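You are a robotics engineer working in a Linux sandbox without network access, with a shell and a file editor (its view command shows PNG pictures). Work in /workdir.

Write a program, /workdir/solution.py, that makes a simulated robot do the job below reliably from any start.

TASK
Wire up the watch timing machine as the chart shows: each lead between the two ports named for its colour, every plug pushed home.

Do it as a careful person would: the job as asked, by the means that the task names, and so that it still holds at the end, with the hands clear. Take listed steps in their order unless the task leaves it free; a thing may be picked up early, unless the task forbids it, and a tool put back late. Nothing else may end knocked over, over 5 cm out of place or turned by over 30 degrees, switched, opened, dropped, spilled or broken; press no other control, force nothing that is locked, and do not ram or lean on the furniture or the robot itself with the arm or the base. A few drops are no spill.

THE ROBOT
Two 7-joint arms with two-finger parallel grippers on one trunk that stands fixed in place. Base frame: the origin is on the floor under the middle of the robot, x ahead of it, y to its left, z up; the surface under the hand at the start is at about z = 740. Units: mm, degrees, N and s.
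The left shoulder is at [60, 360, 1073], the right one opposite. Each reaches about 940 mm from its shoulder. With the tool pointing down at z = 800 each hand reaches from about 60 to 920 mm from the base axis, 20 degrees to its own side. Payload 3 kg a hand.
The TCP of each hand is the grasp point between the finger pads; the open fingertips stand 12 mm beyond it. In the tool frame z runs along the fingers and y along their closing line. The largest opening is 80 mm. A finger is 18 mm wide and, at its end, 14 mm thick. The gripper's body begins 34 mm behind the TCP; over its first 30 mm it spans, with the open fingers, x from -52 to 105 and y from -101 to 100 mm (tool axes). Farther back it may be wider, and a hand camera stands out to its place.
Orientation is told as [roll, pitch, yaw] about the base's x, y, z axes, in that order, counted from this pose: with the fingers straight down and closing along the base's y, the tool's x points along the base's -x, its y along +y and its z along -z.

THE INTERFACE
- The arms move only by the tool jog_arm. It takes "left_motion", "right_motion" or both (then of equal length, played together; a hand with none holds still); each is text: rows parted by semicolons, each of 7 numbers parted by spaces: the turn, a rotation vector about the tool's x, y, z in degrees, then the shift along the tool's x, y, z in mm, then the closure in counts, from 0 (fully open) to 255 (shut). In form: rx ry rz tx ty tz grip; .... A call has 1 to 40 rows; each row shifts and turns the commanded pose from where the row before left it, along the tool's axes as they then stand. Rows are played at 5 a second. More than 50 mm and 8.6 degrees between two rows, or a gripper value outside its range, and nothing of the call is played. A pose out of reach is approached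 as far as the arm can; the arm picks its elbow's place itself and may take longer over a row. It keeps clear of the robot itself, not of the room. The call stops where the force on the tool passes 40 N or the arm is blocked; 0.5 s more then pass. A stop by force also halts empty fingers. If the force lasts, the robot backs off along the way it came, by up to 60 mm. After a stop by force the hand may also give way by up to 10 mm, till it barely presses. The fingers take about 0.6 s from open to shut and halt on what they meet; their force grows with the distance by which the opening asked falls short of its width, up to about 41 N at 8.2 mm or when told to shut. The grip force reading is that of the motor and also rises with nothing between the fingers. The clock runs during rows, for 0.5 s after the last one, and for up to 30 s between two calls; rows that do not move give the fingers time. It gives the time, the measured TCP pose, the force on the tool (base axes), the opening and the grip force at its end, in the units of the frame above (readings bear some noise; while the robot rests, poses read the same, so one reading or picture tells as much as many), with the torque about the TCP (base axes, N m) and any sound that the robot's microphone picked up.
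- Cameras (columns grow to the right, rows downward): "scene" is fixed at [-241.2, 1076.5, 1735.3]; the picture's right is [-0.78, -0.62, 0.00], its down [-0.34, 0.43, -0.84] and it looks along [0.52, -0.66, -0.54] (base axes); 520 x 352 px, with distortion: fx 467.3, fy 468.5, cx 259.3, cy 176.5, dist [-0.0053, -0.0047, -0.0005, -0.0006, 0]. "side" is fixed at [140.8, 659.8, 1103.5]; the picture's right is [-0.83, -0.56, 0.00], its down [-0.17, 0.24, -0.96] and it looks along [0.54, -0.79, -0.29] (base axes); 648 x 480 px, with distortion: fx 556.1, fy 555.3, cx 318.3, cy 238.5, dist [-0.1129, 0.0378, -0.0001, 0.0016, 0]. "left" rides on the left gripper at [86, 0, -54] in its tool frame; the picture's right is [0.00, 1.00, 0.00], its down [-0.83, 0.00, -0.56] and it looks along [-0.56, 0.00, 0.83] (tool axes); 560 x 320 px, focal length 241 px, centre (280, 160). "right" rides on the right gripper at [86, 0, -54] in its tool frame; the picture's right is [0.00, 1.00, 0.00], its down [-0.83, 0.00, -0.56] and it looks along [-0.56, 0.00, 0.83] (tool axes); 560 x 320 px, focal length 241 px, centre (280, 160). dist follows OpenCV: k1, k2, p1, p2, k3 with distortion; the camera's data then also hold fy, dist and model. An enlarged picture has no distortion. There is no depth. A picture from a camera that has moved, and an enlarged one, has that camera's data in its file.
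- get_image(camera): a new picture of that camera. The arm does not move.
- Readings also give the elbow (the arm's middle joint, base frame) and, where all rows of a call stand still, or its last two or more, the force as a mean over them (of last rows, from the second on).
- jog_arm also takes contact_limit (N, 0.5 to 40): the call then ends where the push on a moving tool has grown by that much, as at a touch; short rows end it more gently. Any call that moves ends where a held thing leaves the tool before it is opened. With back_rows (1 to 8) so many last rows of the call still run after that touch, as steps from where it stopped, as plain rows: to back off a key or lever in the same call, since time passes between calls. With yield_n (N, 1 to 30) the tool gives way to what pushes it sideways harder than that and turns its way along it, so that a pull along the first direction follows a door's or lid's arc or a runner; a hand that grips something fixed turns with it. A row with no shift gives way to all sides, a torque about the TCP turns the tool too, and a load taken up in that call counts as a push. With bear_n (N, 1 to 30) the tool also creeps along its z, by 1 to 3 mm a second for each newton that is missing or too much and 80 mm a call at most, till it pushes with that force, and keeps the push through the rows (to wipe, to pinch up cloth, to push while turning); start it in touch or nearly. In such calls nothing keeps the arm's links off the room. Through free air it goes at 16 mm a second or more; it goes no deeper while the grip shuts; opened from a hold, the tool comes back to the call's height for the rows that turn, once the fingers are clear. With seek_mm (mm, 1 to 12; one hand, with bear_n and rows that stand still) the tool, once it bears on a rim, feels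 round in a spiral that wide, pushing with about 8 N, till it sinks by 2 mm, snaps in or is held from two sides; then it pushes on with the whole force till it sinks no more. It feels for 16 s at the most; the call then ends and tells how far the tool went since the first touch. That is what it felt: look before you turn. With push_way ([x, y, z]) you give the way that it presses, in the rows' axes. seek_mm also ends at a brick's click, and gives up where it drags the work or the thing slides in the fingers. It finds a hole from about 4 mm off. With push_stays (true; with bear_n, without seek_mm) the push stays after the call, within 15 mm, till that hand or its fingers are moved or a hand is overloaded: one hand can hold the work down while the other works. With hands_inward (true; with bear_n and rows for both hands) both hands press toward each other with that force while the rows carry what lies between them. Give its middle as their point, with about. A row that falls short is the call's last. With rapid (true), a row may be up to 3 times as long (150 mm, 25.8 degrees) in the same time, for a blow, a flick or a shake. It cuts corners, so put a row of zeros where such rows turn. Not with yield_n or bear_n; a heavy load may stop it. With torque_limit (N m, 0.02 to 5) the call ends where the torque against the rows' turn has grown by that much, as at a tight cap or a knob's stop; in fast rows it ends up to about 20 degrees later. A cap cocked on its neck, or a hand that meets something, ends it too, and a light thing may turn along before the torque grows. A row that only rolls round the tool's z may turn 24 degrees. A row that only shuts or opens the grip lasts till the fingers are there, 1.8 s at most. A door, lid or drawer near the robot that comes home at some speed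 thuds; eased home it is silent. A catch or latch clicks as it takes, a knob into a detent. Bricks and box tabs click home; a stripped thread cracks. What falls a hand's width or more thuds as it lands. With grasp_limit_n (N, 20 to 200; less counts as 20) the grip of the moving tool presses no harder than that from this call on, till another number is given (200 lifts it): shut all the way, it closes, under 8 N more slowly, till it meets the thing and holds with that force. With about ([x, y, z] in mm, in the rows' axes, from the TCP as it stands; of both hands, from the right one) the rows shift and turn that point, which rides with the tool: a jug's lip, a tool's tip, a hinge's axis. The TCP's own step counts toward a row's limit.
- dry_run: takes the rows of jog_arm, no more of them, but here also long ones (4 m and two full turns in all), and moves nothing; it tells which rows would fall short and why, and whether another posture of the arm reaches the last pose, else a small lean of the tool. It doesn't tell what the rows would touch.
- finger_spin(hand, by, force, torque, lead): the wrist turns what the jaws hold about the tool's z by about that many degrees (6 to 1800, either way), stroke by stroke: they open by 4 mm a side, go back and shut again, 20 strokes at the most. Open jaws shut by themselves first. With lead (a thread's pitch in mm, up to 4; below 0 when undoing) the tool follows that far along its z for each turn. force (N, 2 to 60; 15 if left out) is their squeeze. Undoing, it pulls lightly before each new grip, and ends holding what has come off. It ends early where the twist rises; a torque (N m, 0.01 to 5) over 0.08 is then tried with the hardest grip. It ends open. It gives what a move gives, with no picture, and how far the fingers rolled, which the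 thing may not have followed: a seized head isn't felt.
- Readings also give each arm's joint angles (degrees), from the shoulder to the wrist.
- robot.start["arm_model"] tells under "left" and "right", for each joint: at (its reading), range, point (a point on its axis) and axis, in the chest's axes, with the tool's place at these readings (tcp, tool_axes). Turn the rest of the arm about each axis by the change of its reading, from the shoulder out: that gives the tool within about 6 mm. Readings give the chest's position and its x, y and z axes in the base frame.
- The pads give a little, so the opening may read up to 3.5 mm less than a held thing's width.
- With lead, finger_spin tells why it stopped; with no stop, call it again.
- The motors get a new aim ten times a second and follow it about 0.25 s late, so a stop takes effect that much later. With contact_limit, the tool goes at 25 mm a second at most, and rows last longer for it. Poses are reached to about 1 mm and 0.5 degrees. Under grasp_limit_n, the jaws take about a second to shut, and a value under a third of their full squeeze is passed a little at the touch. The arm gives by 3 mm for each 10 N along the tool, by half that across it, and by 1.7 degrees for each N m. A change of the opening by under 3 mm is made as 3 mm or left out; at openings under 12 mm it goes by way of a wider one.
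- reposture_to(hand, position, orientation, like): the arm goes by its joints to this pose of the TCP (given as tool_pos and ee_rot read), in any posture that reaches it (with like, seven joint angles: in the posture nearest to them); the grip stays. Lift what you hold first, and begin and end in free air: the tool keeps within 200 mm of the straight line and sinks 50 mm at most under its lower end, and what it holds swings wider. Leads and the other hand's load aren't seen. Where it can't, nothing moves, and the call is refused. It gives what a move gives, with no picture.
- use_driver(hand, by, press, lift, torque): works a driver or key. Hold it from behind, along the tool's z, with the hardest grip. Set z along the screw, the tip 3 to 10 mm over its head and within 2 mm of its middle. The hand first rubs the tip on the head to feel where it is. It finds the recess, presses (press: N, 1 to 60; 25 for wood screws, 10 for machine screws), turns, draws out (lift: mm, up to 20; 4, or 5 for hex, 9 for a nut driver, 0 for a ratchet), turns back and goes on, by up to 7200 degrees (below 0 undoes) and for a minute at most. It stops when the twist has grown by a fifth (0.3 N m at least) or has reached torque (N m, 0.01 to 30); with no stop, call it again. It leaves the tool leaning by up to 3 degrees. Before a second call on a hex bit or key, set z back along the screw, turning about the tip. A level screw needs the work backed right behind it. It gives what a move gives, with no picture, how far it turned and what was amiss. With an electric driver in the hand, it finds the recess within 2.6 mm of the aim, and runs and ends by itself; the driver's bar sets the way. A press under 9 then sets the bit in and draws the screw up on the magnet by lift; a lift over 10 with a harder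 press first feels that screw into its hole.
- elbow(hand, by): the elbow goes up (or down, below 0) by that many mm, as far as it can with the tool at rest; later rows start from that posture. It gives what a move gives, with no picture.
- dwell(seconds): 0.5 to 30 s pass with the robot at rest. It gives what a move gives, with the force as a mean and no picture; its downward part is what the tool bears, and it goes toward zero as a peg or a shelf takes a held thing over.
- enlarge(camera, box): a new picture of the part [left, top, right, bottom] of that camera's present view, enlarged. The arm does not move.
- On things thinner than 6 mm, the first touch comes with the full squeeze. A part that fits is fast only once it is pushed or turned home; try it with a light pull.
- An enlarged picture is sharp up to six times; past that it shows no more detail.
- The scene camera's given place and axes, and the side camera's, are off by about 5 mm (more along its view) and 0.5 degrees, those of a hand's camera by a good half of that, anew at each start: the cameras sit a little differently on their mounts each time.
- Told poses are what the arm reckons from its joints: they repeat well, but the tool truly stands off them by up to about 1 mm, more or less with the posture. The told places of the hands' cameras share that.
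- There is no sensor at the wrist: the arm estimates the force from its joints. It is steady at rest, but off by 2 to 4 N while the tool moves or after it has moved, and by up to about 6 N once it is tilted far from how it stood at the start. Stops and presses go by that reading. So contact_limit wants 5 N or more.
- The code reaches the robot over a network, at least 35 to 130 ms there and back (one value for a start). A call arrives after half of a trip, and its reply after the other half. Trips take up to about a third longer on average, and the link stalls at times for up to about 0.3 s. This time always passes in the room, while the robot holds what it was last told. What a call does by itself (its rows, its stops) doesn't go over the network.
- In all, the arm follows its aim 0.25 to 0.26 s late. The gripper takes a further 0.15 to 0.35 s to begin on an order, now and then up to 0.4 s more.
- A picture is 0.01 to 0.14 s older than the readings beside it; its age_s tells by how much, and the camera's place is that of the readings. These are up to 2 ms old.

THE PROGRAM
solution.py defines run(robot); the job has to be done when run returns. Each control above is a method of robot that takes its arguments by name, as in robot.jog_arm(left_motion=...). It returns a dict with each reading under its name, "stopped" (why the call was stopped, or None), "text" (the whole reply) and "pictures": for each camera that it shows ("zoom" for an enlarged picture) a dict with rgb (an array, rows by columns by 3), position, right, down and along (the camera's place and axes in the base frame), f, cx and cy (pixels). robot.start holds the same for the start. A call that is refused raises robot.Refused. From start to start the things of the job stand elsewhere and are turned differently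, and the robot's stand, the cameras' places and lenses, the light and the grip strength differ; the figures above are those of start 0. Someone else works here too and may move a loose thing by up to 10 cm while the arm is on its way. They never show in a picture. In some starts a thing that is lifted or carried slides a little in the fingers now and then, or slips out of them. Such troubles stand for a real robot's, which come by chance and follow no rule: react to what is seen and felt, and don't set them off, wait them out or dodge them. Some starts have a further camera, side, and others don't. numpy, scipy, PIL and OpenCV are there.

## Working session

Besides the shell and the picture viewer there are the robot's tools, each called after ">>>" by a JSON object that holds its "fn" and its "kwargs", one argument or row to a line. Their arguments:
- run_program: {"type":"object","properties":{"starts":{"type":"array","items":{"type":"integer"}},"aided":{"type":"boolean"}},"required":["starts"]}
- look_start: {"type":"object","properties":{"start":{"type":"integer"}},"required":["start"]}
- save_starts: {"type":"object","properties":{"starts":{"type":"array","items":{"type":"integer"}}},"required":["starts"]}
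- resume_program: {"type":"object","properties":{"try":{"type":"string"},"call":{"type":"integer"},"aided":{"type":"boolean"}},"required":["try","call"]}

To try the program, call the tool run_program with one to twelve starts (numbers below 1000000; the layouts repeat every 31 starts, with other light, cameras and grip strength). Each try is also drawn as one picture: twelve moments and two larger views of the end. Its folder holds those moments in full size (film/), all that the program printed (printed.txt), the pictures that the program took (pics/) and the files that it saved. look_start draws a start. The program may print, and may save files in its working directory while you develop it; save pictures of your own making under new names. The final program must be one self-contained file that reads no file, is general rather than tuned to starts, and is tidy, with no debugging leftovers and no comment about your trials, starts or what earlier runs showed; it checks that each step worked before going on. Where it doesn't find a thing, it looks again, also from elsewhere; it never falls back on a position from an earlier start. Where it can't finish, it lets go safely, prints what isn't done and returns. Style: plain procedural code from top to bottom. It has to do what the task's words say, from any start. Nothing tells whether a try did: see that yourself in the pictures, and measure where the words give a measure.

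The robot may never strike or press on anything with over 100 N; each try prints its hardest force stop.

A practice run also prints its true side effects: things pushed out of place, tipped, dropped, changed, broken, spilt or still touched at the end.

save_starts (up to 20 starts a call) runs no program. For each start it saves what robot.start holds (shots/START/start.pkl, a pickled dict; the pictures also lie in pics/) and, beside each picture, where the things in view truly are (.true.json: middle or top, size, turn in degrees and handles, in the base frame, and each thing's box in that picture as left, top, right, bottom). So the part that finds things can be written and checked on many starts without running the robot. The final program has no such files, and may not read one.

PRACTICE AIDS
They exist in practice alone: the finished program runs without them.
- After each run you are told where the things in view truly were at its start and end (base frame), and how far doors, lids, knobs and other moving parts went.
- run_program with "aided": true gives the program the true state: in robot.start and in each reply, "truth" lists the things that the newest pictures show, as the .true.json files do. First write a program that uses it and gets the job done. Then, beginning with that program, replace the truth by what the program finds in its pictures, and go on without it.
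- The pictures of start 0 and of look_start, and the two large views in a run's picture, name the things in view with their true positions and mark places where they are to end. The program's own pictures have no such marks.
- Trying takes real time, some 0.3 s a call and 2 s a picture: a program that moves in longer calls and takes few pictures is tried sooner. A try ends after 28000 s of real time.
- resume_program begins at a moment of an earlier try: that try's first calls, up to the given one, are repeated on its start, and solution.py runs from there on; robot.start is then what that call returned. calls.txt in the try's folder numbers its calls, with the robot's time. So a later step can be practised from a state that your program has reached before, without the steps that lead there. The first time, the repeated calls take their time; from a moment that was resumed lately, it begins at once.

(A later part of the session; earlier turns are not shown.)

```bash
cd /workdir && ls && cmp solution.py final_v1.py && sed -n 1,60p solution.py
```

```text
ba.py
brief.py
col.py
core.py
core_v1.py
core_v3.py
core_v4.py
ds.py
e1.py
e2.py
e3.py
e4.py
e5.py
e6.py
e7.py
e8.py
edit.py
ev_dir.py
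ev_seat.py
ev_slid.py
exp.py
exp2.py
exp3.py
fault.py
fault2.py
final_v1.py
fing.py
geo.py
ih.py
lay.py
mkfinal.py
mont.py
pics
runs
sh.py
shots
solution.py
start0
summ.py
tmp
tmp_c.py
v1.py
wrap.py
xlib.py
"""Wire up the watch timing machine: every lead between its two ports, every plug pushed home."""
from functools import partial

import cv2
import numpy as np
from scipy.spatial.transform import Rotation

# The chart, in the order of work: the kind of plug on each lead and the two ports that it joins.
CHART = {
    'yellow': ('jack', ('MIC 2', 'CH 2')),
    'red': ('jack', ('MIC 1', 'CH 1')),
    'grey': ('flat', ('PRINTER', 'PRINT')),
    'blue': ('jack', ('CH 4', 'MIC 4')),
    'green': ('jack', ('CH 3', 'MIC 3')),
    'black': ('barrel', ('12 V', 'POWER UNIT')),
}
# How far each port lies to the left of the machine's middle, along the row of boxes (mm).
PORT_OFFSET = {'PRINTER': 360, 'MIC 1': 268, 'MIC 2': 190, 'PRINT': 115, 'CH 1': 69, 'CH 2': 23,
               'CH 3': -23, 'CH 4': -69, '12 V': -115, 'MIC 3': -190, 'MIC 4': -268, 'POWER UNIT': -354}
STAND_COLOUR = {'MIC 1': 'red', 'MIC 2': 'yellow', 'MIC 3': 'green', 'MIC 4': 'blue'}
PORT_HEIGHT = 34.0
BOX_HEIGHT = 80.0
# Half width and half height of a plug's body, the length of its pin, and the half sizes of its hole.
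PLUG = {
    'jack': {'wide': 7.0, 'high': 7.0, 'pin': 30.0, 'hole': (3.6, 3.6)},
    'flat': {'wide': 8.5, 'high': 5.0, 'pin': 9.0, 'hole': (6.5, 2.8)},
    'barrel': {'wide': 5.5, 'high': 5.5, 'pin': 9.5, 'hole': (3.15, 3.15)},
}
BODY = 14.0  # half the length of a plug's body
GRIP_AT = -3.5  # the usual hold, counted forward from the body's middle
SIDE = {'left': 1, 'right': -1}
LEAN = 12.0  # the fingers lean forward by this much, which keeps the hand above the boxes
MOST_YAW = 100.0  # how far a hand is turned from facing the boxes
TIP_HEIGHT = 13.8  # the tool point's height over the bench when the leaning fingertips touch it
# The ways in which a plug is offered to its hole, in turn: mm to the left, mm up, degrees by which it may droop.
PROBES = ((0, 0, 0), (0, -2, 7), (0, -2.5, 0), (0, 2.5, 0), (2.5, 0, 0), (-2.5, 0, 0))
BETWEEN_FINGERS = (210, 195, 350, 320)  # the part of a hand's picture that shows a held plug and its port
UP = np.array([0.0, 0.0, 1.0])

state = {}


# ---------------------------------------------------------------- geometry

def orient(lean=0.0, yaw=0.0):
    """Tool axes for fingers that lean forward by `lean` and face along `yaw`."""
    return axes_of([0.0, -lean, yaw])


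def axes_of(rpy):
    return Rotation.from_euler('xyz', rpy, degrees=True).as_matrix() @ np.diag([-1.0, 1.0, -1.0])


def ahead(yaw):
    a = np.radians(yaw)
    return np.stack([np.cos(a), np.sin(a), 0 * a], -1)


def wrap(angle):
    return (angle + 180.0) % 360.0 - 180.0
```

```bash
cd /workdir && sed -n 60,520p solution.py
```

```text
    return (angle + 180.0) % 360.0 - 180.0


def grid(*axes):
    return np.stack(np.meshgrid(*axes, indexing='ij'), -1)


def pairs(*axes):
    return grid(*axes).reshape(-1, len(axes)).astype(float)


def best_fit(score, guess, span, first=7, levels=5):
    """Coarse to fine search for the parameters, within guess +- span, that score highest."""
    best, span = np.array(guess, float), np.array(span, float)
    counts = np.broadcast_to(first, best.shape)
    for _ in range(levels):
        trials = best + pairs(*[np.linspace(-s, s, n) for s, n in zip(span, counts)])
        scores = score(trials)
        best = trials[scores.argmax()]
        span, counts = span * 2.0 / (counts - 1), np.full(best.shape, 5)
    return best, float(scores.max())


# ---------------------------------------------------------------- motion

def pose(hand):
    reply = state['reply']
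    return np.array(reply[hand + '_tool_pos']), axes_of(reply[hand + '_ee_rot'])


def force(hand):
    return np.array(state['reply'][hand + '_contact_force'])


def gap(hand):
    return state['reply'][hand + '_finger_gap']


def row_text(hand, turn=(0, 0, 0), shift=(0, 0, 0)):
    closure = round(255 * (1 - min(state['opening'][hand], 80) / 80))
    return ' '.join('%.3f' % v for v in (*turn, *shift)) + ' %d' % closure


def rows_to(hand, place, axes, step):
    here, facing = state['aim'][hand]
    turn = Rotation.from_matrix(facing.T @ axes).as_rotvec(degrees=True)
    count = int(max(1, np.ceil(np.linalg.norm(place - here) / step), np.ceil(np.linalg.norm(turn) / 6)))
    rows = []
    for _ in range(count):
        rows.append(row_text(hand, turn / count, facing.T @ (place - here) / count))
        facing = facing @ Rotation.from_rotvec(turn / count, degrees=True).as_matrix()
    state['aim'][hand] = (place, axes)
    return rows


def play(hand, rows, **options):
    """Play rows; True if they ran to their end."""
    for first in range(0, len(rows), 40):
        reply = state['robot'].jog_arm(**{hand + '_motion': ';'.join(rows[first:first + 40])}, **options)
        state['reply'] = reply
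        state['heard'] += str(reply.get('heard', ''))
        if reply['stopped']:
            state['aim'][hand] = pose(hand)
            return False
    return True


def move(hand, place, axes=None, step=40.0, rest=0, **options):
    """Move straight to a pose; True if nothing stopped the hand."""
    axes = state['aim'][hand][1] if axes is None else axes
    return play(hand, rows_to(hand, np.array(place, float), axes, step) + [row_text(hand)] * rest, **options)


def nudge(hand, by, **options):
    return move(hand, state['aim'][hand][0] + by, **options)


def settle_at(hand, place, axes, **options):
    """Move to a pose in free air and take out what error is left."""
    if not move(hand, place, axes, rest=2, **options):
        return False
    for _ in range(2):
        here, facing = pose(hand)
        miss = np.linalg.norm(here - place)
        twist = np.degrees(Rotation.from_matrix(facing.T @ axes).magnitude())
        if miss < 0.7 and twist < 0.5 or miss > 15:
            break
        state['aim'][hand] = (here, facing)
        move(hand, place, axes, rest=2)
    return np.linalg.norm(pose(hand)[0] - place) < 3


def set_opening(hand, opening):
    state['opening'][hand] = opening
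    play(hand, [row_text(hand)])


def travel(hand, place, axes):
    """Take an empty hand to a pose by way of the free air above the boxes."""
    here = state['aim'][hand][0]
    safe = state['table'] + BOX_HEIGHT + 25
    if here[2] < safe - 1:
        move(hand, [here[0], here[1], safe])
    if place[2] < safe:
        move(hand, [place[0], place[1], safe], axes)
    return settle_at(hand, np.array(place, float), axes)


def park(hand, x=520):
    place = np.array([x, SIDE[hand] * 400, state['table'] + 220])
    if np.linalg.norm(state['aim'][hand][0] - place) > 1:
        move(hand, place, orient())


def other(hand):
    return 'left' if hand == 'right' else 'right'


def stretch(hand, place):
    return np.hypot(place[0] - 60, place[1] - SIDE[hand] * 360)


def hand_for(*places):
    return min(SIDE, key=lambda hand: max(stretch(hand, place) for place in places))


# ---------------------------------------------------------------- pictures

def snap(hand, box=None):
    """A picture from a hand's camera, whole or enlarged, with the camera's corrected place."""
    if box is None:
        reply = state['robot'].get_image(camera=hand)
    else:
        reply = state['robot'].enlarge(camera=hand, box=[int(round(v)) for v in box])
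    pic = dict(reply['pictures'][hand if box is None else 'zoom'])
    pic['tcp'], pic['tool'] = pose(hand)
    pic['eye'] = np.array(pic['position']) + pic['tool'] @ state['mount'][hand]
    pic['axes'] = np.array([pic['right'], pic['down'], pic['along']]).T
    return pic


def project(pic, points):
    q = (np.asarray(points, float) - pic['eye']) @ pic['axes']
    depth = np.maximum(q[..., 2], 1e-3)
    return pic['cx'] - 0.5 + pic['f'] * q[..., 0] / depth, pic['cy'] - 0.5 + pic['f'] * q[..., 1] / depth


def sample(pic, image, points):
    """The values of an image at the places where points of the room are seen; 0 outside it."""
    u, v = project(pic, points)
    u_rows, v_rows = (np.pad(c.ravel(), (0, -c.size % 1024)).reshape(-1, 1024).astype(np.float32) for c in (u, v))
    values = cv2.remap(image, u_rows, v_rows, cv2.INTER_LINEAR)
    return values.reshape(-1, *image.shape[2:])[:u.size].reshape(u.shape + image.shape[2:])


def on_level(pic, z):
    """For each pixel, the point at height z that it looks at."""
    v, u = np.indices(pic['rgb'].shape[:2]) + 0.5
    rays = np.stack([(u - pic['cx']) / pic['f'], (v - pic['cy']) / pic['f'], np.ones(u.shape)], -1) @ pic['axes'].T
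    return pic['eye'] + rays * ((z - pic['eye'][2]) / np.minimum(rays[..., 2], -1e-3))[..., None]


def blur(image, sigma):
    return cv2.GaussianBlur(np.asarray(image, np.float32), (0, 0), sigma)


def brightness(pic, sigma):
    return blur(np.log(pic['rgb'].mean(2) + 12.0), sigma)


def ramp(value, low, high):
    return np.clip((value - low) / (high - low), 0, 1).astype(np.float32)


def add_colours(pic):
    """Rate each pixel for each lead's colour, judged against the wood of the bench."""
    rgb = blur(pic['rgb'], 0.8) + 4
    ground = on_level(pic, state['table'])
    bench = (ground[..., 0] < state['row'][0] - 10) & (np.abs(ground[..., 1]) < 560)
    if bench.mean() < 0.1:
        bench[:] = True
    a, b = np.log(rgb[..., 0] / rgb[..., 1]), np.log(rgb[..., 2] / rgb[..., 1])
    a, b = a - np.median(a[bench]), b - np.median(b[bench])
    light = np.log(rgb.mean(2))
    wood = (np.hypot(a, b) < 0.12) & bench
    reach = 10 * pic['f'] / (pic['eye'][2] - state['table'])
    light -= (blur(light * wood, reach) + 0.02 * np.median(light[bench])) / (blur(wood, reach) + 0.02)
    cold = 0.8 * b - 0.6 * a
    maps = {'red': ramp(a, 0.2, 0.5) * ramp(b, -0.4, -0.2),
            'yellow': ramp(-b, 0.25, 0.6) * ramp(a, -0.4, -0.25),
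            'green': ramp(-a, 0.25, 0.55) * ramp(-b - 0.3 * a, 0.0, 0.2),
            'blue': ramp(cold, 0.5, 0.75) * ramp(b, 0.25, 0.45)}
    plain = 1 - np.max(list(maps.values()), 0)
    maps['grey'] = plain * ramp(cold, 0.12, 0.28) * ramp(light, -0.25, 0.0)
    maps['black'] = plain * ramp(2 * cold - light, 0.5, 0.9) * ramp(-light, 0.15, 0.35)
    v, u = np.indices(light.shape)
    fingers = (v - pic['cy'] > 0.22 * pic['f']) & (np.abs(u - pic['cx']) > 0.3 * pic['f'])
    thinnest = np.ones((1 + 2 * int(reach / 8),) * 2, np.uint8)
    for colour in ('grey', 'black'):
        maps[colour] = cv2.morphologyEx(maps[colour] * ~fingers, cv2.MORPH_OPEN, thinnest)
    pic['colour'] = maps
    return pic


def calibrate(hand):
    """Find how the camera sits on the hand from the edges of the pads on the open fingers."""
    state['mount'][hand] = np.zeros(3)
    half = gap(hand) / 2
    edge = np.concatenate([np.linspace([9, half + 9.4, -4.5], [9, half + 9.4, 6], 8),
                           np.linspace([7, half + 7.9, -6.1], [-1, half + 7.9, -6.1], 8)])
    pics = {side: snap(hand, [175 + 125 * side, 200, 385 + 125 * side, 320]) for side in (1, -1)}
    lights = {side: brightness(pic, 2) for side, pic in pics.items()}

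    def score(mounts):
        contrasts = []
        for side, pic in pics.items():
            points = (edge + [[[0, 0.4, 0]], [[0, -0.4, 0]]]) * [1, side, 1]
            light = sample(pic, lights[side], (points - mounts[:, None, None]) @ pic['tool'].T + pic['tcp'])
            contrasts.append(((light[:, 0] - light[:, 1]) * (light.min(1) > 2.4)).mean(1))
        return (np.mean(contrasts, 0) + np.min(contrasts, 0)) / 2

    mount, contrast = best_fit(score, [0, 0, 0], [13, 13, 13], (39, 39, 39))
    if contrast > 0.2:
        state['mount'][hand] = mount
    return contrast > 0.2


# ---------------------------------------------------------------- the row of boxes and its ports

def row_point(row, along, height, before=0.0):
    """A point `along` the row to the left, `height` over the bench and `before` the boxes' fronts."""
    row = np.asarray(row, float)
    along, height, before = (np.asarray(value)[..., None] for value in (along, height, before))
    return (row * [1, 1, 0] + along * ahead(row[..., 2] + 90) - before * ahead(row[..., 2])
            + (state['table'] + height) * UP)


def port_place(port):
    return row_point(state['row'], PORT_OFFSET[port], PORT_HEIGHT)


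def before_boxes(points):
    return (row_point(state['row'], 0, 0) - points) @ ahead(state['row'][2])


def find_row(pics):
    """Place the row roughly by the coloured fronts of the microphone stands."""
    front = pairs(np.linspace(-25, 25, 5), [4, 14, 24])
    foot = pairs(np.linspace(-25, 25, 5), [4, 10])
    flank = pairs([-38, 38], [4, 10, 16])

    def score(rows):
        rows, total = rows[:, None], 0
        for port, colour in STAND_COLOUR.items():
            at, seen = PORT_OFFSET[port], 0
            for pic in pics:
                own = pic['colour'][colour]
                seen = np.maximum(seen, sample(pic, own, row_point(rows, at + front[:, 0], front[:, 1])).mean(1)
                                  - sample(pic, own, row_point(rows, at + foot[:, 0], 0, foot[:, 1])).mean(1)
                                  - sample(pic, own, row_point(rows, at + flank[:, 0], flank[:, 1])).mean(1) / 2)
            total = total + seen / 4
        return total

    return best_fit(score, [760, -40, 0], [96, 260, 9], (25, 53, 7), 4)


def find_hole(pic, kind, guess, span):
    """The middle of a port's hole, on the boxes' front plane near `guess`, and its contrast."""
    turn = np.radians(np.arange(24) * 15 - 37.5)
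    out = np.stack([np.cos(turn), np.sin(turn)], 1)
    if kind == 'flat':
        rim = out / np.abs(out).max(1, keepdims=True) * PLUG[kind]['hole']
        out = np.sign(out) * (np.abs(out) > 0.707)
    else:
        rim = out * PLUG[kind]['hole']
    face = np.array([ahead(state['row'][2] + 90), UP])
    light = brightness(pic, max(0.7, 0.2 * pic['f'] / np.linalg.norm(guess - pic['eye'])))

    def score(shifts):
        outer, inner = (sample(pic, light, guess + (shifts[:, None] + rim + out * by) @ face) for by in (0.4, -0.5))
        quarters = np.where(outer * inner > 0, outer - inner, 0).reshape(len(shifts), 4, 6).mean(2)
        return (quarters.mean(1) + quarters.min(1)) / 2

    shift, contrast = best_fit(score, [0, 0], span, [int(4 * s) + 1 for s in span])
    return guess + shift @ face, contrast


def measure_row():
    """Find the row, then fix it and the bench's height from ports seen from above and from ahead."""
    pics = look_over(600)
    row, quality = find_row(pics)
    if quality < 0.45:
        row, quality = find_row(look_over(500) + look_over(660))
    if quality < 0.45:
        return False
    state['row'] = row
    seen = []
    for port in ('MIC 1', 'MIC 2', 'MIC 3', 'MIC 4'):
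        guess = port_place(port)
        hand = hand_for(guess)
        park(other(hand))
        lines, sums = np.zeros((3, 3)), np.zeros(3)
        for back, rise, lean in ((30, 85, 5), (85, 50, 25)):
            travel(hand, guess - back * ahead(row[2]) + rise * UP, orient(lean, row[2]))
            pic = zoom_on(hand, guess, 3)
            hole, contrast = find_hole(pic, 'jack', guess, (10, 8))
            if contrast > 0.15:
                ray = (hole - pic['eye']) / np.linalg.norm(hole - pic['eye'])
                across = np.eye(3) - np.outer(ray, ray)
                lines, sums = lines + across, sums + across @ pic['eye']
        if np.linalg.eigvalsh(lines)[0] > 0.02:
            seen.append([PORT_OFFSET[port], *np.linalg.solve(lines, sums)])
    seen = np.array(seen)
    if len(seen) < 3:
        return False
    slope, middle = np.polyfit(seen[:, 0], seen[:, 1:3], 1)
    state['row'] = np.array([*middle, np.degrees(np.arctan2(-slope[0], slope[1]))])
    state['table'] = np.median(seen[:, 3]) - PORT_HEIGHT
    return True


def zoom_on(hand, point, times):
    """An enlarged picture round a point of the room."""
    tcp, tool = pose(hand)
    q = tool.T @ (point - tcp) - [86, 0, -54] - state['mount'][hand]
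    depth = q @ [-0.56, 0, 0.83]
    half = np.array([280, 160]) / times
    middle = np.array([280, 160]) + 241 * np.array([q[1], q @ [-0.83, 0, -0.56]]) / depth
    middle = np.clip(middle, half, np.array([560, 320]) - half)
    return snap(hand, [*(middle - half), *(middle + half)])


def look_over(x, y=190):
    """A picture of the bench from each hand, with its camera over x."""
    for hand in sorted(SIDE, key=lambda h: SIDE[h] * pose(h)[0][1]):
        travel(hand, [x + 75, SIDE[hand] * y, state['table'] + 175], orient(-8))
    return [add_colours(snap(hand)) for hand in SIDE]


# ---------------------------------------------------------------- loose plugs

def size_of(colour):
    return PLUG[CHART[colour][0]]


def open_ports(colour):
    return [port for port in CHART[colour][1] if port not in state['done']]


def plug_score(pic, colour, z, poses):
    """How well plugs at poses (x, y, yaw), with their axes at height z, match the picture."""
    kind = CHART[colour][0]
    size = PLUG[kind]
    middle = np.column_stack([poses[:, :2], np.full(len(poses), z)])
    along, across = ahead(poses[:, 2]), ahead(poses[:, 2] + 90)
    slant = (middle - pic['eye']) / (pic['eye'][2] - z)
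    long = BODY + 0.7 * size['high'] * np.abs((slant * along).sum(1))
    sideways = np.abs((slant * across).sum(1))
    wide = size['wide'] + size['high'] * sideways if kind == 'flat' else size['wide'] * np.hypot(1, sideways)

    def mean(shade, lengths, widths, beyond=0.0, beside=0.0):
        s, w = pairs(lengths, widths).T
        s, w = s * long[:, None] + np.sign(s) * beyond, w * wide[:, None] + np.sign(w) * beside
        points = middle[:, None] + s[..., None] * along[:, None] + w[..., None] * across[:, None]
        return sample(pic, pic['colour'][shade], points).mean(1)

    length, ends = np.linspace(-0.8, 0.8, 7), [-1] if kind == 'flat' else [-1, 1]
    fill = mean(colour, length, [-0.5, 0, 0.5]) - mean(colour, length, [-1, 1], beside=3)
    sides = mean(colour, length, [-1, 1], beside=-1) - mean(colour, length, [-1, 1], beside=1)
    caps = mean(colour, ends, [-0.75, 0.75], beyond=-1.5) - mean(colour, ends, [-0.75, 0.75], beyond=1.5)
    tail = np.minimum(mean('black', [-1.3, -1.45, -1.6], [0]) - mean('black', [1.9, 2.0, 2.1], [0]) / 2,
                      mean(colour, [-1.9, -2.0, -2.1], [0]) + 0.4)
    return 0.35 * fill + 0.2 * sides + 0.2 * caps + 0.25 * tail


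def find_plugs(pic, colour):
    """The plugs of one colour that lie on the bench in a picture."""
    size = size_of(colour)
    z = state['table'] + size['high']
    xs = np.arange(pic['eye'][0] - 150, state['row'][0] + 30)
    ys = np.arange(pic['eye'][1] - 320, pic['eye'][1] + 320)
    points = grid(xs, ys, [z])[:, :, 0]
    thick = blur(sample(pic, pic['colour'][colour], points) * (before_boxes(points) > 3), 0.6 * size['wide'])
    score, plugs = partial(plug_score, pic, colour, z), []
    for _ in range(8):
        peak = points.reshape(-1, 3)[thick.argmax()]
        if thick.max() < 0.45:
            break
        thick[np.linalg.norm(points - peak, axis=2) < 13] = 0
        fit, _ = best_fit(score, [peak[0], peak[1], 0], [9, 9, 180], (10, 10, 37), 2)
        ways = []
        for turn in (0, 180):
            (x, y, yaw), quality = best_fit(score, fit + [0, 0, turn], [4, 4, 10], 5, 4)
            ways.append(add_cord({'colour': colour, 'place': np.array([x, y, z]), 'yaw': wrap(yaw),
                                  'quality': quality}, pic))
        plug = max(ways, key=lambda way: way['quality'] + 0.4 * way['cord'][:4, 4].mean())
        if plug['quality'] > 0.42 and before_boxes(plug['place']) > 4 and not shows_seated(pic, plug):
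            plugs.append(plug)
    return distinct(plugs, 'quality')


def add_cord(plug, pic):
    """Follow a plug's cord back through a picture: a point (x, y, z, yaw, how well it shows) for each 6 mm."""
    point, yaw = plug['place'] - (BODY + 8) * ahead(plug['yaw']), plug['yaw']
    turns, cord = np.arange(-60.0, 61.0, 2.0), []
    for _ in range(17):
        point[2] = max(point[2] - 1, state['table'] + 2)
        rays = point - ahead(yaw + turns)[:, None] * np.arange(3, 16)[:, None]
        shows = (sample(pic, pic['colour'][plug['colour']], rays) * (before_boxes(rays) > 1)).mean(1)
        best = (shows - np.abs(turns) / 200).argmax()
        yaw += turns[best]
        point = point - 6 * ahead(yaw)
        cord.append([*point, wrap(yaw), shows[best]])
    plug.update(pic=pic, cord=np.array(cord))
    return plug


def on_plug(plug, points):
    """Points as distances along a plug from its body's middle, and off its axis."""
    offsets = points - plug['place']
    return offsets @ ahead(plug['yaw']), np.abs(offsets @ ahead(plug['yaw'] + 90))


def overlap(plug, rival):
    along, off = on_plug(plug, rival['place'])
    return plug['colour'] == rival['colour'] and abs(along) < 30 and off < 10


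def distinct(plugs, key):
    kept = []
    for plug in sorted(plugs, key=lambda p: -p[key]):
        if not any(overlap(k, plug) for k in kept):
            kept.append(plug)
    return kept


def shows_seated(pic, plug):
    """Whether what seems to be a plug on the bench is one that sits in its port."""
    for port in state['done']:
        if plug['colour'] == 'black' or port in CHART[plug['colour']][1]:
            rays = port_place(port) - np.outer([5, 14, 23, 32], ahead(state['row'][2])) - pic['eye']
            seen = pic['eye'] + rays * (plug['place'][2] - pic['eye'][2]) / rays[:, 2:]
            if np.linalg.norm(seen - plug['place'], axis=1).min() < 11:
                return True
    return False


def setbacks(plug):
    """The holds by which work on this plug has come to nothing where it lies now."""
    return [along for colour, place, along in state['setbacks']
            if colour == plug['colour'] and np.linalg.norm(place - plug['place']) < 20]


def survey():
    """The loose plugs in sight, looking from more places while some are missing."""
    found, plugs = [], []
    for count, (x, y) in enumerate(((600, 190), (600, 400), (660, 130), (470, 190), (470, 400), (340, 250))):
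        for pic in look_over(x, y):
            for colour in filter(open_ports, CHART):
                for plug in find_plugs(pic, colour):
                    distance = np.linalg.norm(plug['place'] - pic['eye'])
```

```bash
cd /workdir && sed -n 520,970p solution.py
```

```text
                    distance = np.linalg.norm(plug['place'] - pic['eye'])
                    plug['trust'] = plug['quality'] - distance / 1000 - len(setbacks(plug)) / 20
                    found.append(plug)
        plugs = [plug for colour in CHART for plug in
                 distinct([p for p in found if p['colour'] == colour], 'trust')[:len(open_ports(colour))]]
        sure = sum(plug['quality'] > 0.6 and len(setbacks(plug)) < 3 for plug in plugs)
        if sure == len(PORT_OFFSET) - len(state['done']) or sure and count:
            break
    return plugs


def obstacles(plug, points, colours=CHART):
    """What else lies at points of the bench: 0 for nothing, 1 for a cord, 3 for another loose plug."""
    size = size_of(plug['colour'])
    along, off = on_plug(plug, points)
    around = (along > -BODY - 14) & (along < BODY + size['pin'] + 5) & (off < size['wide'] + 4.5)
    body = (np.abs(along) < BODY - 3) & (off < size['wide'] - 1.5)
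    cord = np.linalg.norm(points[..., None, :2] - plug['cord'][:, :2], axis=-1).min(-1) < 6.5
    own = {'grey': around & (along > BODY - 3), 'black': around & ~body, plug['colour']: around | cord}
    taken = np.zeros(around.shape, np.float32)
    for colour in colours:
        taken[(sample(plug['pic'], plug['pic']['colour'][colour], points) > 0.5) & ~own.get(colour, np.False_)] = 1
    for rival in state['loose']:
        if not overlap(plug, rival):
            size = size_of(rival['colour'])
            along, off = on_plug(rival, points)
            half = np.where(np.abs(along) < BODY, size['wide'], 4)
            taken[(along > -BODY - 10) & (along < BODY + size['pin']) & (off < half)] = 3
    return taken


def clutter(plug, spot, yaw, long, wide, colours=CHART):
    """The area (mm2) of obstacles in a rectangle round `spot` with these half sizes."""
    offsets = grid(np.arange(-long, long + 0.5), np.arange(-wide, wide + 0.5))
    return obstacles(plug, spot + offsets @ [ahead(yaw), ahead(yaw + 90)], colours).sum()


def crowding(plug, spot, yaw, opening, colours=CHART):
    """The clutter under the fingers, and, counting threefold, between them."""
    return (clutter(plug, spot, yaw, 10, opening / 2 + 15, colours)
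            + 2 * clutter(plug, spot, yaw, 10, opening / 2 + 1, colours))


def port_for(plug):
    """The left plug of a lead goes to the left one of its ports."""
    ports = sorted(open_ports(plug['colour']), key=PORT_OFFSET.get)
    mates = [p['place'][1] for p in state['loose'] if p['colour'] == plug['colour'] and p is not plug]
    divide = np.mean(mates or [port_place(port)[1] for port in ports])
    return ports[-1] if plug['place'][1] > divide else ports[0]


def cord_to_come(plug):
    """Where a plug's cord will lie once the plug is in its port: points from the port outward."""
    inward, port = ahead(state['row'][2]), port_for(plug)
    start = port_place(port) - 95 * inward
    rest = np.linspace(start, plug['cord'][-1, :3], 20)
    for mate in set(CHART[plug['colour']][1]) & set(state['done']):
        span, turn = port_place(mate) - port_place(port), np.linspace(0, np.pi, 20)[:, None]
        rest = start + span * (1 - np.cos(turn)) / 2 - inward * np.sin(turn) * (220 - np.linalg.norm(span) / 2)
    return np.concatenate([np.linspace(start + 75 * inward, start, 12), rest])


def drawbacks(plug):
    """What speaks against taking this plug now: it is hemmed in, or its cord would cover or entangle others."""
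    colour, goal, cord = plug['colour'], port_place(port_for(plug)), cord_to_come(plug)
    crowded = crowding(plug, plug['place'] + GRIP_AT * ahead(plug['yaw']), plug['yaw'],
                       2 * size_of(colour)['wide'] + 8, list(filter(open_ports, CHART)))
    cost = 1.5 * ramp(crowded, 10, 60) + 5 * ramp(crowded, 120, 300) + 1.5 * len(setbacks(plug))
    mate_unseen = sum(p['colour'] == colour for p in state['loose']) < len(open_ports(colour))
    cost += 4 * (1 - plug['quality']) + 2 * mate_unseen
    for rival in state['loose']:
        if rival is not plug:
            apart = np.linalg.norm((cord - rival['place'])[:, :2], axis=1)
            cost += 1.5 * ramp(-apart.min(), -42, -20) + 4 * ramp(-apart[:12].min(), -30, -16)
            cost += 2 * ramp(-apart[:4].min(), -48, -36)
            side = np.sign(rival['place'][1] - plug['place'][1])
            if side * (port_place(port_for(rival))[1] - goal[1]) > 0:
                cost += 3 * ramp(side * (goal[1] - rival['place'][1]), -25, 10)
    return cost


def look_closely(hand, plug):
    """The same plug as seen from close by, or None."""
    place = plug['place']
    travel(hand, [place[0] + 35, place[1], state['table'] + 115], orient())
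    near = find_plugs(add_colours(zoom_on(hand, place, 2)), plug['colour'])
    near = [p for p in near if np.linalg.norm(p['place'] - place) < 25]
    return add_cord(max(near, key=lambda p: p['quality']), add_colours(snap(hand))) if near else None


def clear_spot(plug, near, least):
    """A free place to lay a plug on, not far from `near` and `least` or more before the boxes."""
    xs, ys = np.arange(near[0] - 150, state['row'][0] - 30, 2), np.arange(near[1] - 150, near[1] + 150, 2)
    points = grid(xs, ys, [plug['place'][2]])[:, :, 0]
    unseen = sample(plug['pic'], np.ones(plug['pic']['rgb'].shape[:2], np.float32), points) < 0.5
    area = 4 * cv2.boxFilter(obstacles(plug, points) + unseen, -1, (31, 35), normalize=False)
    distance = np.linalg.norm(points - near, axis=2)
    cost = area + distance + 1e4 * ((before_boxes(points) < least) | (distance > 120) | (points[..., 0] < 480))
    return points.reshape(-1, 3)[cost.argmin()]


# ---------------------------------------------------------------- taking a plug

def has_room(place, axes, opening):
    """Whether the hand, in this pose, keeps off the boxes and off the plugs that sit in them."""
    corners = np.array([[x, y, -34] for x in (-31, 31) for y in (-102, 102)]
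                       + [[108, y, -34] for y in (-20, 20)] + [[x, y, 12] for x in (-9, 9) for y in (-32, 32)])
    for port in state['done']:
        seated = (port_place(port) - np.outer([5, 15, 25, 35], ahead(state['row'][2])) - place) @ axes
        if np.any((np.abs(seated[:, 0]) < 17) & (np.abs(seated[:, 1]) < opening / 2 + 29)):
            return False
    return before_boxes(place + corners @ axes.T).min() > 4


def hold_at(spot, heading, half):
    """A hold on a part of this half width, as nearly in line with its heading as there is room for."""
    for yaw in np.linspace(np.clip(heading, -MOST_YAW, MOST_YAW), state['row'][2], 40):
        axes, askew = orient(LEAN, yaw), abs(yaw - heading)
        place = spot - axes[:, 2] * (state['table'] + TIP_HEIGHT - spot[2]) / -axes[2, 2]
        opening = 2 * half / np.cos(np.radians(askew)) + 18 * np.tan(np.radians(askew)) + 8
        if askew < 50 and has_room(place, axes, opening):
            return {'place': place, 'yaw': yaw, 'askew': askew, 'half': half, 'opening': opening}
    return None


def choose_hold(plug):
    """The best way to take a plug: by its body if that lies free, or else by its pin or its cord."""
    size = size_of(plug['colour'])
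    parts = [(GRIP_AT, size['wide'], 0), (-9, size['wide'], 25), (1, size['wide'], 25), (10, size['wide'], 150)]
    if size['pin'] > 20:
        parts += [(27, 3.2, 130), (37, 3.2, 150)]
    parts = [(along, plug['place'] + along * ahead(plug['yaw']), plug['yaw'], half, cost)
             for along, half, cost in parts]
    for count, (*spot, yaw, shows) in enumerate(plug['cord'][1:-2:2]):
        parts.append((-34 - 12 * count, np.array(spot), yaw, 2.0, 140 + 10 * count + 300 * ramp(-shows, -0.6, -0.2)))
    holds = []
    for along, spot, heading, half, cost in parts:
        cost += sum(200 if tried == along else 60 for tried in setbacks(plug) if tried and abs(tried - along) < 14)
        for turn in (0, 180 * np.sign(heading)) if abs(heading) > 90 else (0,):
            hold = hold_at(spot, heading - turn, half)
            if hold:
                crowded = crowding(plug, spot, hold['yaw'], hold['opening']) * (1 if half > 3 else 4)
                holds.append(dict(hold, along=along, turn=turn,
                                  cost=cost + crowded + abs(turn) + 8 * max(0, hold['askew'] - 20)))
    return min(holds, key=lambda hold: hold['cost'], default=None)


def grip(hand, hold):
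    """Lower the fingers round a part of a lead and shut them; True if they hold just that part."""
    axes, place = orient(LEAN, hold['yaw']), hold['place']
    state['opening'][hand] = hold['opening']
    travel(hand, place - 55 * axes[:, 2], axes)
    for limit in (6, 9):
        if move(hand, place - 6 * axes[:, 2], step=4, contact_limit=limit + 1):
            move(hand, place - 3.5 * UP, step=1.4, contact_limit=limit)
        touch = max(0.0, pose(hand)[0][2] - place[2])
        if touch < (4.5 if hold['half'] > 3 else 1.5):
            break
    if touch > (4.5 if hold['half'] > 3 else 7):
        return False
    for rise in (max(0.9, touch + 0.4), 4.2):
        if gap(hand) < hold['opening'] - 3:
            set_opening(hand, hold['opening'])
        move(hand, place + rise * UP, rest=1)
        set_opening(hand, 0)
        excess = gap(hand) - (2 * hold['half'] - 1.3)
        if excess < 1.5 or rise > 3 or hold['half'] < 3:
            break
    return -1.8 < excess < (1.8 if hold['half'] > 3 else 6)


def tow(hand, place, axes=None):
    """Move a held lead gently; where it catches, go back a little to slacken it and give False."""
    start = state['aim'][hand][0]
    if move(hand, place, axes, step=5, contact_limit=10):
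        return True
    back = start - state['aim'][hand][0]
    nudge(hand, back * 30 / max(30, np.linalg.norm(back)), step=5, contact_limit=15)
    return False


def aloft(place):
    """The point at carrying height over a place."""
    return np.array([place[0], place[1], state['table'] + TIP_HEIGHT + 48])


def lift(hand, plug, hold):
    """Raise a gripped plug, first drawing it out from under a cord that lies across it; False if it is caught."""
    size = size_of(plug['colour'])
    front = min(70, BODY + size['pin'] + 5 - hold['along'])
    spot = plug['place'] + (BODY + size['pin'] + 8 - front / 2) * ahead(plug['yaw'])
    crossed = clutter(plug, spot, plug['yaw'], front / 2, size['wide'] + 13) > 25
    if (crossed or hold['half'] < 3) and not hold['turn']:
        nudge(hand, 4 * UP)
        tow(hand, state['aim'][hand][0] - front * ahead(hold['yaw']))
    return tow(hand, aloft(state['aim'][hand][0]))


def let_go(hand):
    set_opening(hand, gap(hand) + 9)
    nudge(hand, 60 * UP, step=20)
    state['opening'][hand] = 80


def put_down(hand):
    here = state['aim'][hand][0]
    move(hand, [here[0], here[1], state['table'] + TIP_HEIGHT], step=4, contact_limit=8)


def lay_aside(hand, plug, hold):
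    """Carry the held plug to a free place near where it lay, and turn it toward the boxes as far as can be."""
    inward = ahead(state['row'][2])
    if hold['turn']:
        spot, yaw = clear_spot(plug, hold['place'], 130), -MOST_YAW * np.sign(hold['turn'])
    else:
        spot = clear_spot(plug, plug['place'] - (40 if hold['half'] < 3 else 0) * inward, 75) + hold['along'] * inward
        yaw = state['row'][2]
    if tow(hand, aloft(state['aim'][hand][0])):
        tow(hand, aloft(spot), orient(LEAN, yaw))


# ---------------------------------------------------------------- plugging in

def pose_for(colour, held, tip, droop=0.0):
    """The tool's pose that puts the held plug's tip at `tip`, square to the fronts if it droops that much."""
    along, rise = held
    spot = tip - (BODY + size_of(colour)['pin'] - along) * ahead(state['row'][2])
    axes = orient(LEAN + droop, state['row'][2])
    return spot - axes[:, 2] * rise / np.cos(np.radians(LEAN)), axes


def edges_round(pic, middle, size):
    """Which way the edges run in a patch of a picture, whichever side of them is the brighter."""
    patch = cv2.getRectSubPix(np.ascontiguousarray(pic['rgb']), [int(s) for s in size], [float(c) for c in middle])
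    down, right = np.gradient(blur(np.log(patch + 12.0), 1.5), axis=(0, 1))
    slope = ((right + 1j * down) ** 2).sum(2)
    slope /= np.abs(slope) + 4e-4
    return np.dstack([slope.real, slope.imag]).astype(np.float32)


def has_slid(taken, pic, held):
    """Whether the held plug's rear end shows elsewhere in a picture than it did when the plug was taken."""
    along, rise = held
    rear = taken['tcp'] + taken['tool'] @ orient(LEAN).T @ [rise * np.tan(np.radians(LEAN)) - BODY - along, 0, -rise]
    mm = taken['f'] / np.linalg.norm(rear - taken['eye'])
    before = edges_round(taken, project(taken, rear), (8 * mm, 16 * mm))
    after = edges_round(pic, project(taken, rear), (8 * mm, 24 * mm))
    match = cv2.matchTemplate(after, before, cv2.TM_CCOEFF_NORMED)[:, 0]
    in_place = match[np.abs(np.arange(len(match)) - (len(match) - 1) / 2) < 1.2 * mm].max()
    return in_place < max(0.2, match.max() - 0.03)


def feed(hand, home, most):
    """Push the plug on in short steps, giving way to side loads; returns how far short of `home` it ends."""
    inward = ahead(state['row'][2])
    unloaded = force(hand)
    for _ in range(40):
        short = (home - pose(hand)[0]) @ inward
        load = force(hand) - unloaded
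        push = -load @ inward
        if 'snap' in state['heard']:
            nudge(hand, np.clip((34 - push) / 3, 0, 3.5) * inward, step=1.5, rest=1)
        if 'snap' in state['heard'] or short < -5 or push > most(short):
            break
        step = min(3.0, max(1.2, (most(short) - push) / 6))
        if not nudge(hand, step * inward + np.clip((load + push * inward) / 8, -0.9, 0.9), step=1.5):
            break
    here = pose(hand)[0]
    move(hand, here, rest=1)
    return (home - here) @ inward


def press_home(hand, colour, hole, short):
    """Take a new hold on a plug that stands part way in its port, and push it; True if it snaps in."""
    size, inward = size_of(colour), ahead(state['row'][2])
    held = (GRIP_AT, 8.0)
    for _ in range(3):
        set_opening(hand, 2 * size['wide'] + 8)
        settle_at(hand, *pose_for(colour, held, hole + (size['pin'] - max(short, 8)) * inward))
        set_opening(hand, 0)
        if gap(hand) < 2 * size['wide'] - 3:
            break
        short = feed(hand, pose_for(colour, held, hole + size['pin'] * inward)[0], lambda _: 32)
        if 'snap' in state['heard']:
            return True
    return False


def plug_in(hand, colour, port, held, taken):
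    """Carry the held plug to its port and push it until it snaps in; if it won't, draw it back and give False."""
    size, inward = size_of(colour), ahead(state['row'][2])
    state['offers'].append(port)
    place, axes = pose_for(colour, held, port_place(port) - 28 * inward)
    if not tow(hand, aloft(place), axes):
        return False
    if not settle_at(hand, place, axes) or gap(hand) < 2 * size['wide'] - 3:
        return False
    pic = snap(hand, BETWEEN_FINGERS)
    wary = state['offers'].count(port) < 3
    if wary and has_slid(taken, pic, held):
        return False
    hole, contrast = find_hole(pic, CHART[colour][0], port_place(port), (5, 4))
    if contrast < 0.3:
        hole = port_place(port)
    state['heard'] = ''
    for sideways, upward, droop in PROBES:
        aim = hole + sideways * ahead(state['row'][2] + 90) + upward * UP
        settle_at(hand, *pose_for(colour, held, aim - 3 * inward, droop))
        short = feed(hand, pose_for(colour, held, aim + size['pin'] * inward, droop)[0],
                     lambda left: 13 if left > 0.8 * size['pin'] else 30)
        entered = short < 0.65 * size['pin'] - 1.5
        if 'snap' in state['heard'] or entered and press_home(hand, colour, hole, short):
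            return True
        depth = size['pin'] if entered else size['pin'] - short
        nudge(hand, -(depth + 5) * inward, step=3)
        if entered or wary and has_slid(taken, snap(hand, BETWEEN_FINGERS), held):
            break
    nudge(hand, -25 * inward)
    return False


def rear_edge(pic, colour, port):
    """How far the rear edge of the plug in a port stands out from its seat, and how clearly it shows."""
    size = size_of(colour)
    frame = np.array([-ahead(state['row'][2]), ahead(state['row'][2] + 90)])
    half = size['wide'] - 0.9
    below = size['high'] if CHART[colour][0] == 'flat' else np.sqrt(size['wide'] ** 2 - half ** 2)
    rear = port_place(port) + 2 * BODY * frame[0] - below * UP

    def score(shifts):
        def sides(lengths, width):
            points = rear + (shifts[:, None, None] + grid(lengths, [-width, width]).swapaxes(0, 1)) @ frame
            return sample(pic, pic['colour'][colour], points).mean(2)
        inside = np.arange(-5, 0, 0.5)
        return (sides(inside, half) - (sides(-inside, half) + sides(inside, half + 2.5)) / 2).mean(1)

    (out, _), quality = best_fit(score, [11, 0], [16, 3], (33, 13))
    return out, quality


def check_port(hand, colour, port):
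    """Look at a port from above and note whether a plug is in it; returns how far that stands out."""
    inward = ahead(state['row'][2])
    travel(hand, port_place(port) + 6 * inward + 85 * UP, orient(0, state['row'][2]))
    pic = add_colours(zoom_on(hand, port_place(port) - 30 * inward, 2))
    out, quality = rear_edge(pic, colour, port)
    hole = find_hole(pic, CHART[colour][0], port_place(port), (3, 3))[1]
    if hole > 0.35:
        state['done'].pop(port, None)
    elif quality > 0.62:
        state['done'][port] = out < 0.3 or state['done'].get(port, False) and out < 1.5
    return out if quality > 0.62 else 0.0


# ---------------------------------------------------------------- the job

def connect(hand, seen, port):
    """One go at bringing a loose plug into its port, or else at laying it where it is easier to take."""
    colour = seen['colour']
    plug = look_closely(hand, seen)
    hold = plug and choose_hold(plug)
    if not hold:
        state['setbacks'].append((colour, seen['place'], None))
        return
    along, offered = hold['along'], False
    if grip(hand, hold):
        held = (along, pose(hand)[0][2] - plug['place'][2])
        firm = -10 < along < 5 and not hold['turn'] and held[1] < (13 if CHART[colour][0] == 'flat' else 11.2)
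        taken = snap(hand, BETWEEN_FINGERS)
        lifted = lift(hand, plug, hold)
        offered = lifted and firm
        if offered and plug_in(hand, colour, port, held, taken):
            state['done'][port] = True
        else:
            if lifted:
                lay_aside(hand, plug, hold)
            put_down(hand)
    let_go(hand)
    if offered:
        state['seats'][port] = hand, check_port(hand, colour, port)
    if port not in state['done']:
        state['setbacks'].append((colour, plug['place'], along))


def inspect():
    """Look at every plug that is in a port, and press those again that are not home; True if all were."""
    sound = True
    for port in sorted(state['done'], key=PORT_OFFSET.get):
        colour = next(colour for colour in CHART if port in CHART[colour][1])
        hand, seat = state['seats'][port]
        park(other(hand))
        out = check_port(hand, colour, port)
        if state['done'].get(port) and out < seat + 0.8:
            continue
        sound = False
        if port in state['done']:
            state['heard'] = ''
            state['opening'][hand] = 2 * size_of(colour)['wide'] + 8
            tip = port_place(port) + (size_of(colour)['pin'] - max(out, 8)) * ahead(state['row'][2])
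            travel(hand, *pose_for(colour, (GRIP_AT, 8.0), tip + 25 * UP))
            state['done'][port] |= press_home(hand, colour, port_place(port), out)
            let_go(hand)
            state['seats'][port] = hand, check_port(hand, colour, port)
    return sound


def wire_up():
    """Find the boxes, plug in the easiest loose plug until none is left, and check them all."""
    for hand in SIDE:
        for x in (520, 440, 600):
            park(hand, x)
            if calibrate(hand):
                break
    if not measure_row():
        print('The row of boxes was not found.')
        return
    goes = 0
    for _ in range(4):
        while len(state['done']) < len(PORT_OFFSET) and goes < 60:
            goes += 1
            state['loose'] = survey()
            if not state['loose']:
                break
            plug = min(state['loose'], key=drawbacks)
            port = port_for(plug)
            hand = hand_for(plug['place'], port_place(port))
            park(other(hand))
            connect(hand, plug, port)
        if inspect():
            break


def run(robot):
    state.update(robot=robot, reply=robot.start, table=740.0, row=np.array([760.0, 0.0, 0.0]), heard='',
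                 opening=dict.fromkeys(SIDE, 80.0), mount=dict.fromkeys(SIDE, np.zeros(3)),
                 done={}, seats={}, offers=[], setbacks=[])
    state['aim'] = {hand: pose(hand) for hand in SIDE}
    try:
        wire_up()
    except robot.Refused as refusal:
        print('The robot refused a call:', refusal)
        for hand in SIDE:
            state['aim'][hand] = pose(hand)
            if state['opening'][hand] == 0:
                put_down(hand)
                let_go(hand)
    for hand in SIDE:
        park(hand)
    missing = [port for port in PORT_OFFSET if not state['done'].get(port)]
    print('Not done: no plug is home in ' + ', '.join(missing) if missing else 'Every plug is home.')
```

```bash
cd /workdir && cat mkfinal.py; ls shots; cat sh.py; cat summ.py
```

```text
import re
t=open('core.py').read()
t=''.join(l for l in t.splitlines(True) if not re.match(r"\s+state(\['(touch|hole|push|crossed|spot|seat|contrast)'\]|\.setdefault\('(push|slid)')",l))
open('solution.py','w').write(t)
for i,l in enumerate(t.splitlines(),1):
    if len(l)>120: print('long',i,l.strip()[:60])
print(len(t.splitlines()),'lines; state keys',sorted(set(re.findall(r"state\['(\w+)'\]",t))))
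for n in re.findall(r'^def (\w+)|^([A-Z_]+) =',t,re.M):
    n=''.join(n)
    if len(re.findall(r'\b'+n+r'\b',t))<2 and n!='run': print('unused',n)
0
1
10
11
12
13
14
15
16
17
18
19
2
20
3
4
5
6
7
8
9
import sys; from ds import *; from mont import mont
# usage: sh.py cols scale run:ids ...
ims=[];lab=[]
for a in sys.argv[3:]:
    r,ids=a.split(':'); D=load(r)
    for i in ids.split(','): ims.append(bgr(D[int(i)])); lab.append(r.split('start')[1]+':'+i)
mont(ims,int(sys.argv[1]),'tmp/m.png',float(sys.argv[2]),lab)
import sys,re,glob
for d in sorted(glob.glob('runs/%s_start*'%sys.argv[1]),key=lambda d:int(d.split('start')[1])):
    if len(sys.argv)>2 and d.split('start')[1] not in sys.argv[2:]: continue
    L=[re.sub(r' +',' ',l.replace('array','').replace('np.float64','').replace('(([','([').replace('[ ','[').rstrip()) for l in open(d+'/log.txt')]
    B=[[]]
    for l in L:
        if '===' in l: B.append([])
        B[-1].append(l)
    T='\n'.join(L); mx=[int(v) for v in re.findall(r'max(-?\d+)',T)]
    E=[[abs(float(x)) for x in m.split(',')][:2] for m in re.findall(r'err \(\[([^\]]*)\]',T)] or [[0,0]]
    import numpy as np
    print('##',d[5:],'goes',len(B)-1,'maxF',max(mx or [0]),'err',np.median(E,0).round(1),'cal',re.findall(r'mount.*\] ([\d.]+)',T),'regrips',T.count('press_home'),L[-1])
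    for l in B[0]:
        if 'False' in l or 'STOP' in l: print('   ',l[:150])
    n=0
    for b in B[1:]:
        t='\n'.join(b)
        ih=re.search(r'inhand \(\[([^\]]*)\]\), ([-\d.]+), (\d+)',t); odd=False
        if ih:
            v=[float(x) for x in ih.group(1).split(',')]; odd=abs(v[0]+1)>3.5 or abs(v[2])>2.2 or abs(int(ih.group(3))-90)>2 or abs(float(ih.group(2)))>2
        bad=odd or 'True SNAP' not in t or 'STOP' in t or 'HEARD' in t or t.count('(n')>2 or 'Traceback' in t
        o=[]
        for l in b:
            c=re.match(r'\[(\d+)',l); l=re.sub(r'^\[\d+ \d+s\] ','',l)
            s=re.search(r'seat [A-Z0-9 ]+ (\[[^\]]*\])',l)
            if s:
                s=eval(s.group(1))
                if s[0]>1.8 or s[0]<-3.8 or s[1]<.6 or s[2]>.25: o.append(l)
            elif bad and 'END' not in l:
                if '===' in l: l='@'+c.group(1)+re.sub(r'=== choose| of \d+ / \d+|\.\d(?=[ \]])','',l)
                l=re.sub(r'^close (.) \[.*?\]',r'\1',l); l=re.sub(r' err .*','',l); l=re.sub(r'hole \(.*?\), ([\d.]+)\)','',l); l=re.sub(r' y-?\d+ z-?\d+\)',')',l); l=re.sub(r'\(n\d+ ','(',l)
                o.append(l.replace('along ','').replace('plug_in','in').replace('pic ','#'))
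        if o:
            n+=1
            if n<=9: print('  ',' | '.join(o)[:330])
    if n>9: print('   ...',n-9,'more')
```

```bash
cd /workdir && sed -i 's/^# The chart, in the order of work: the kind/# The chart: the kind/' core.py && python3 mkfinal.py && diff solution.py final_v1.py; cp solution.py final_v2.py; python3 -c "import ast;ast.parse(open('solution.py').read())"
```

```text
969 lines; state keys ['aim', 'done', 'heard', 'loose', 'mount', 'offers', 'opening', 'reply', 'robot', 'row', 'seats', 'setbacks', 'table']
8c8
< # The chart: the kind of plug on each lead and the two ports that it joins.
---
> # The chart, in the order of work: the kind of plug on each lead and the two ports that it joins.
```

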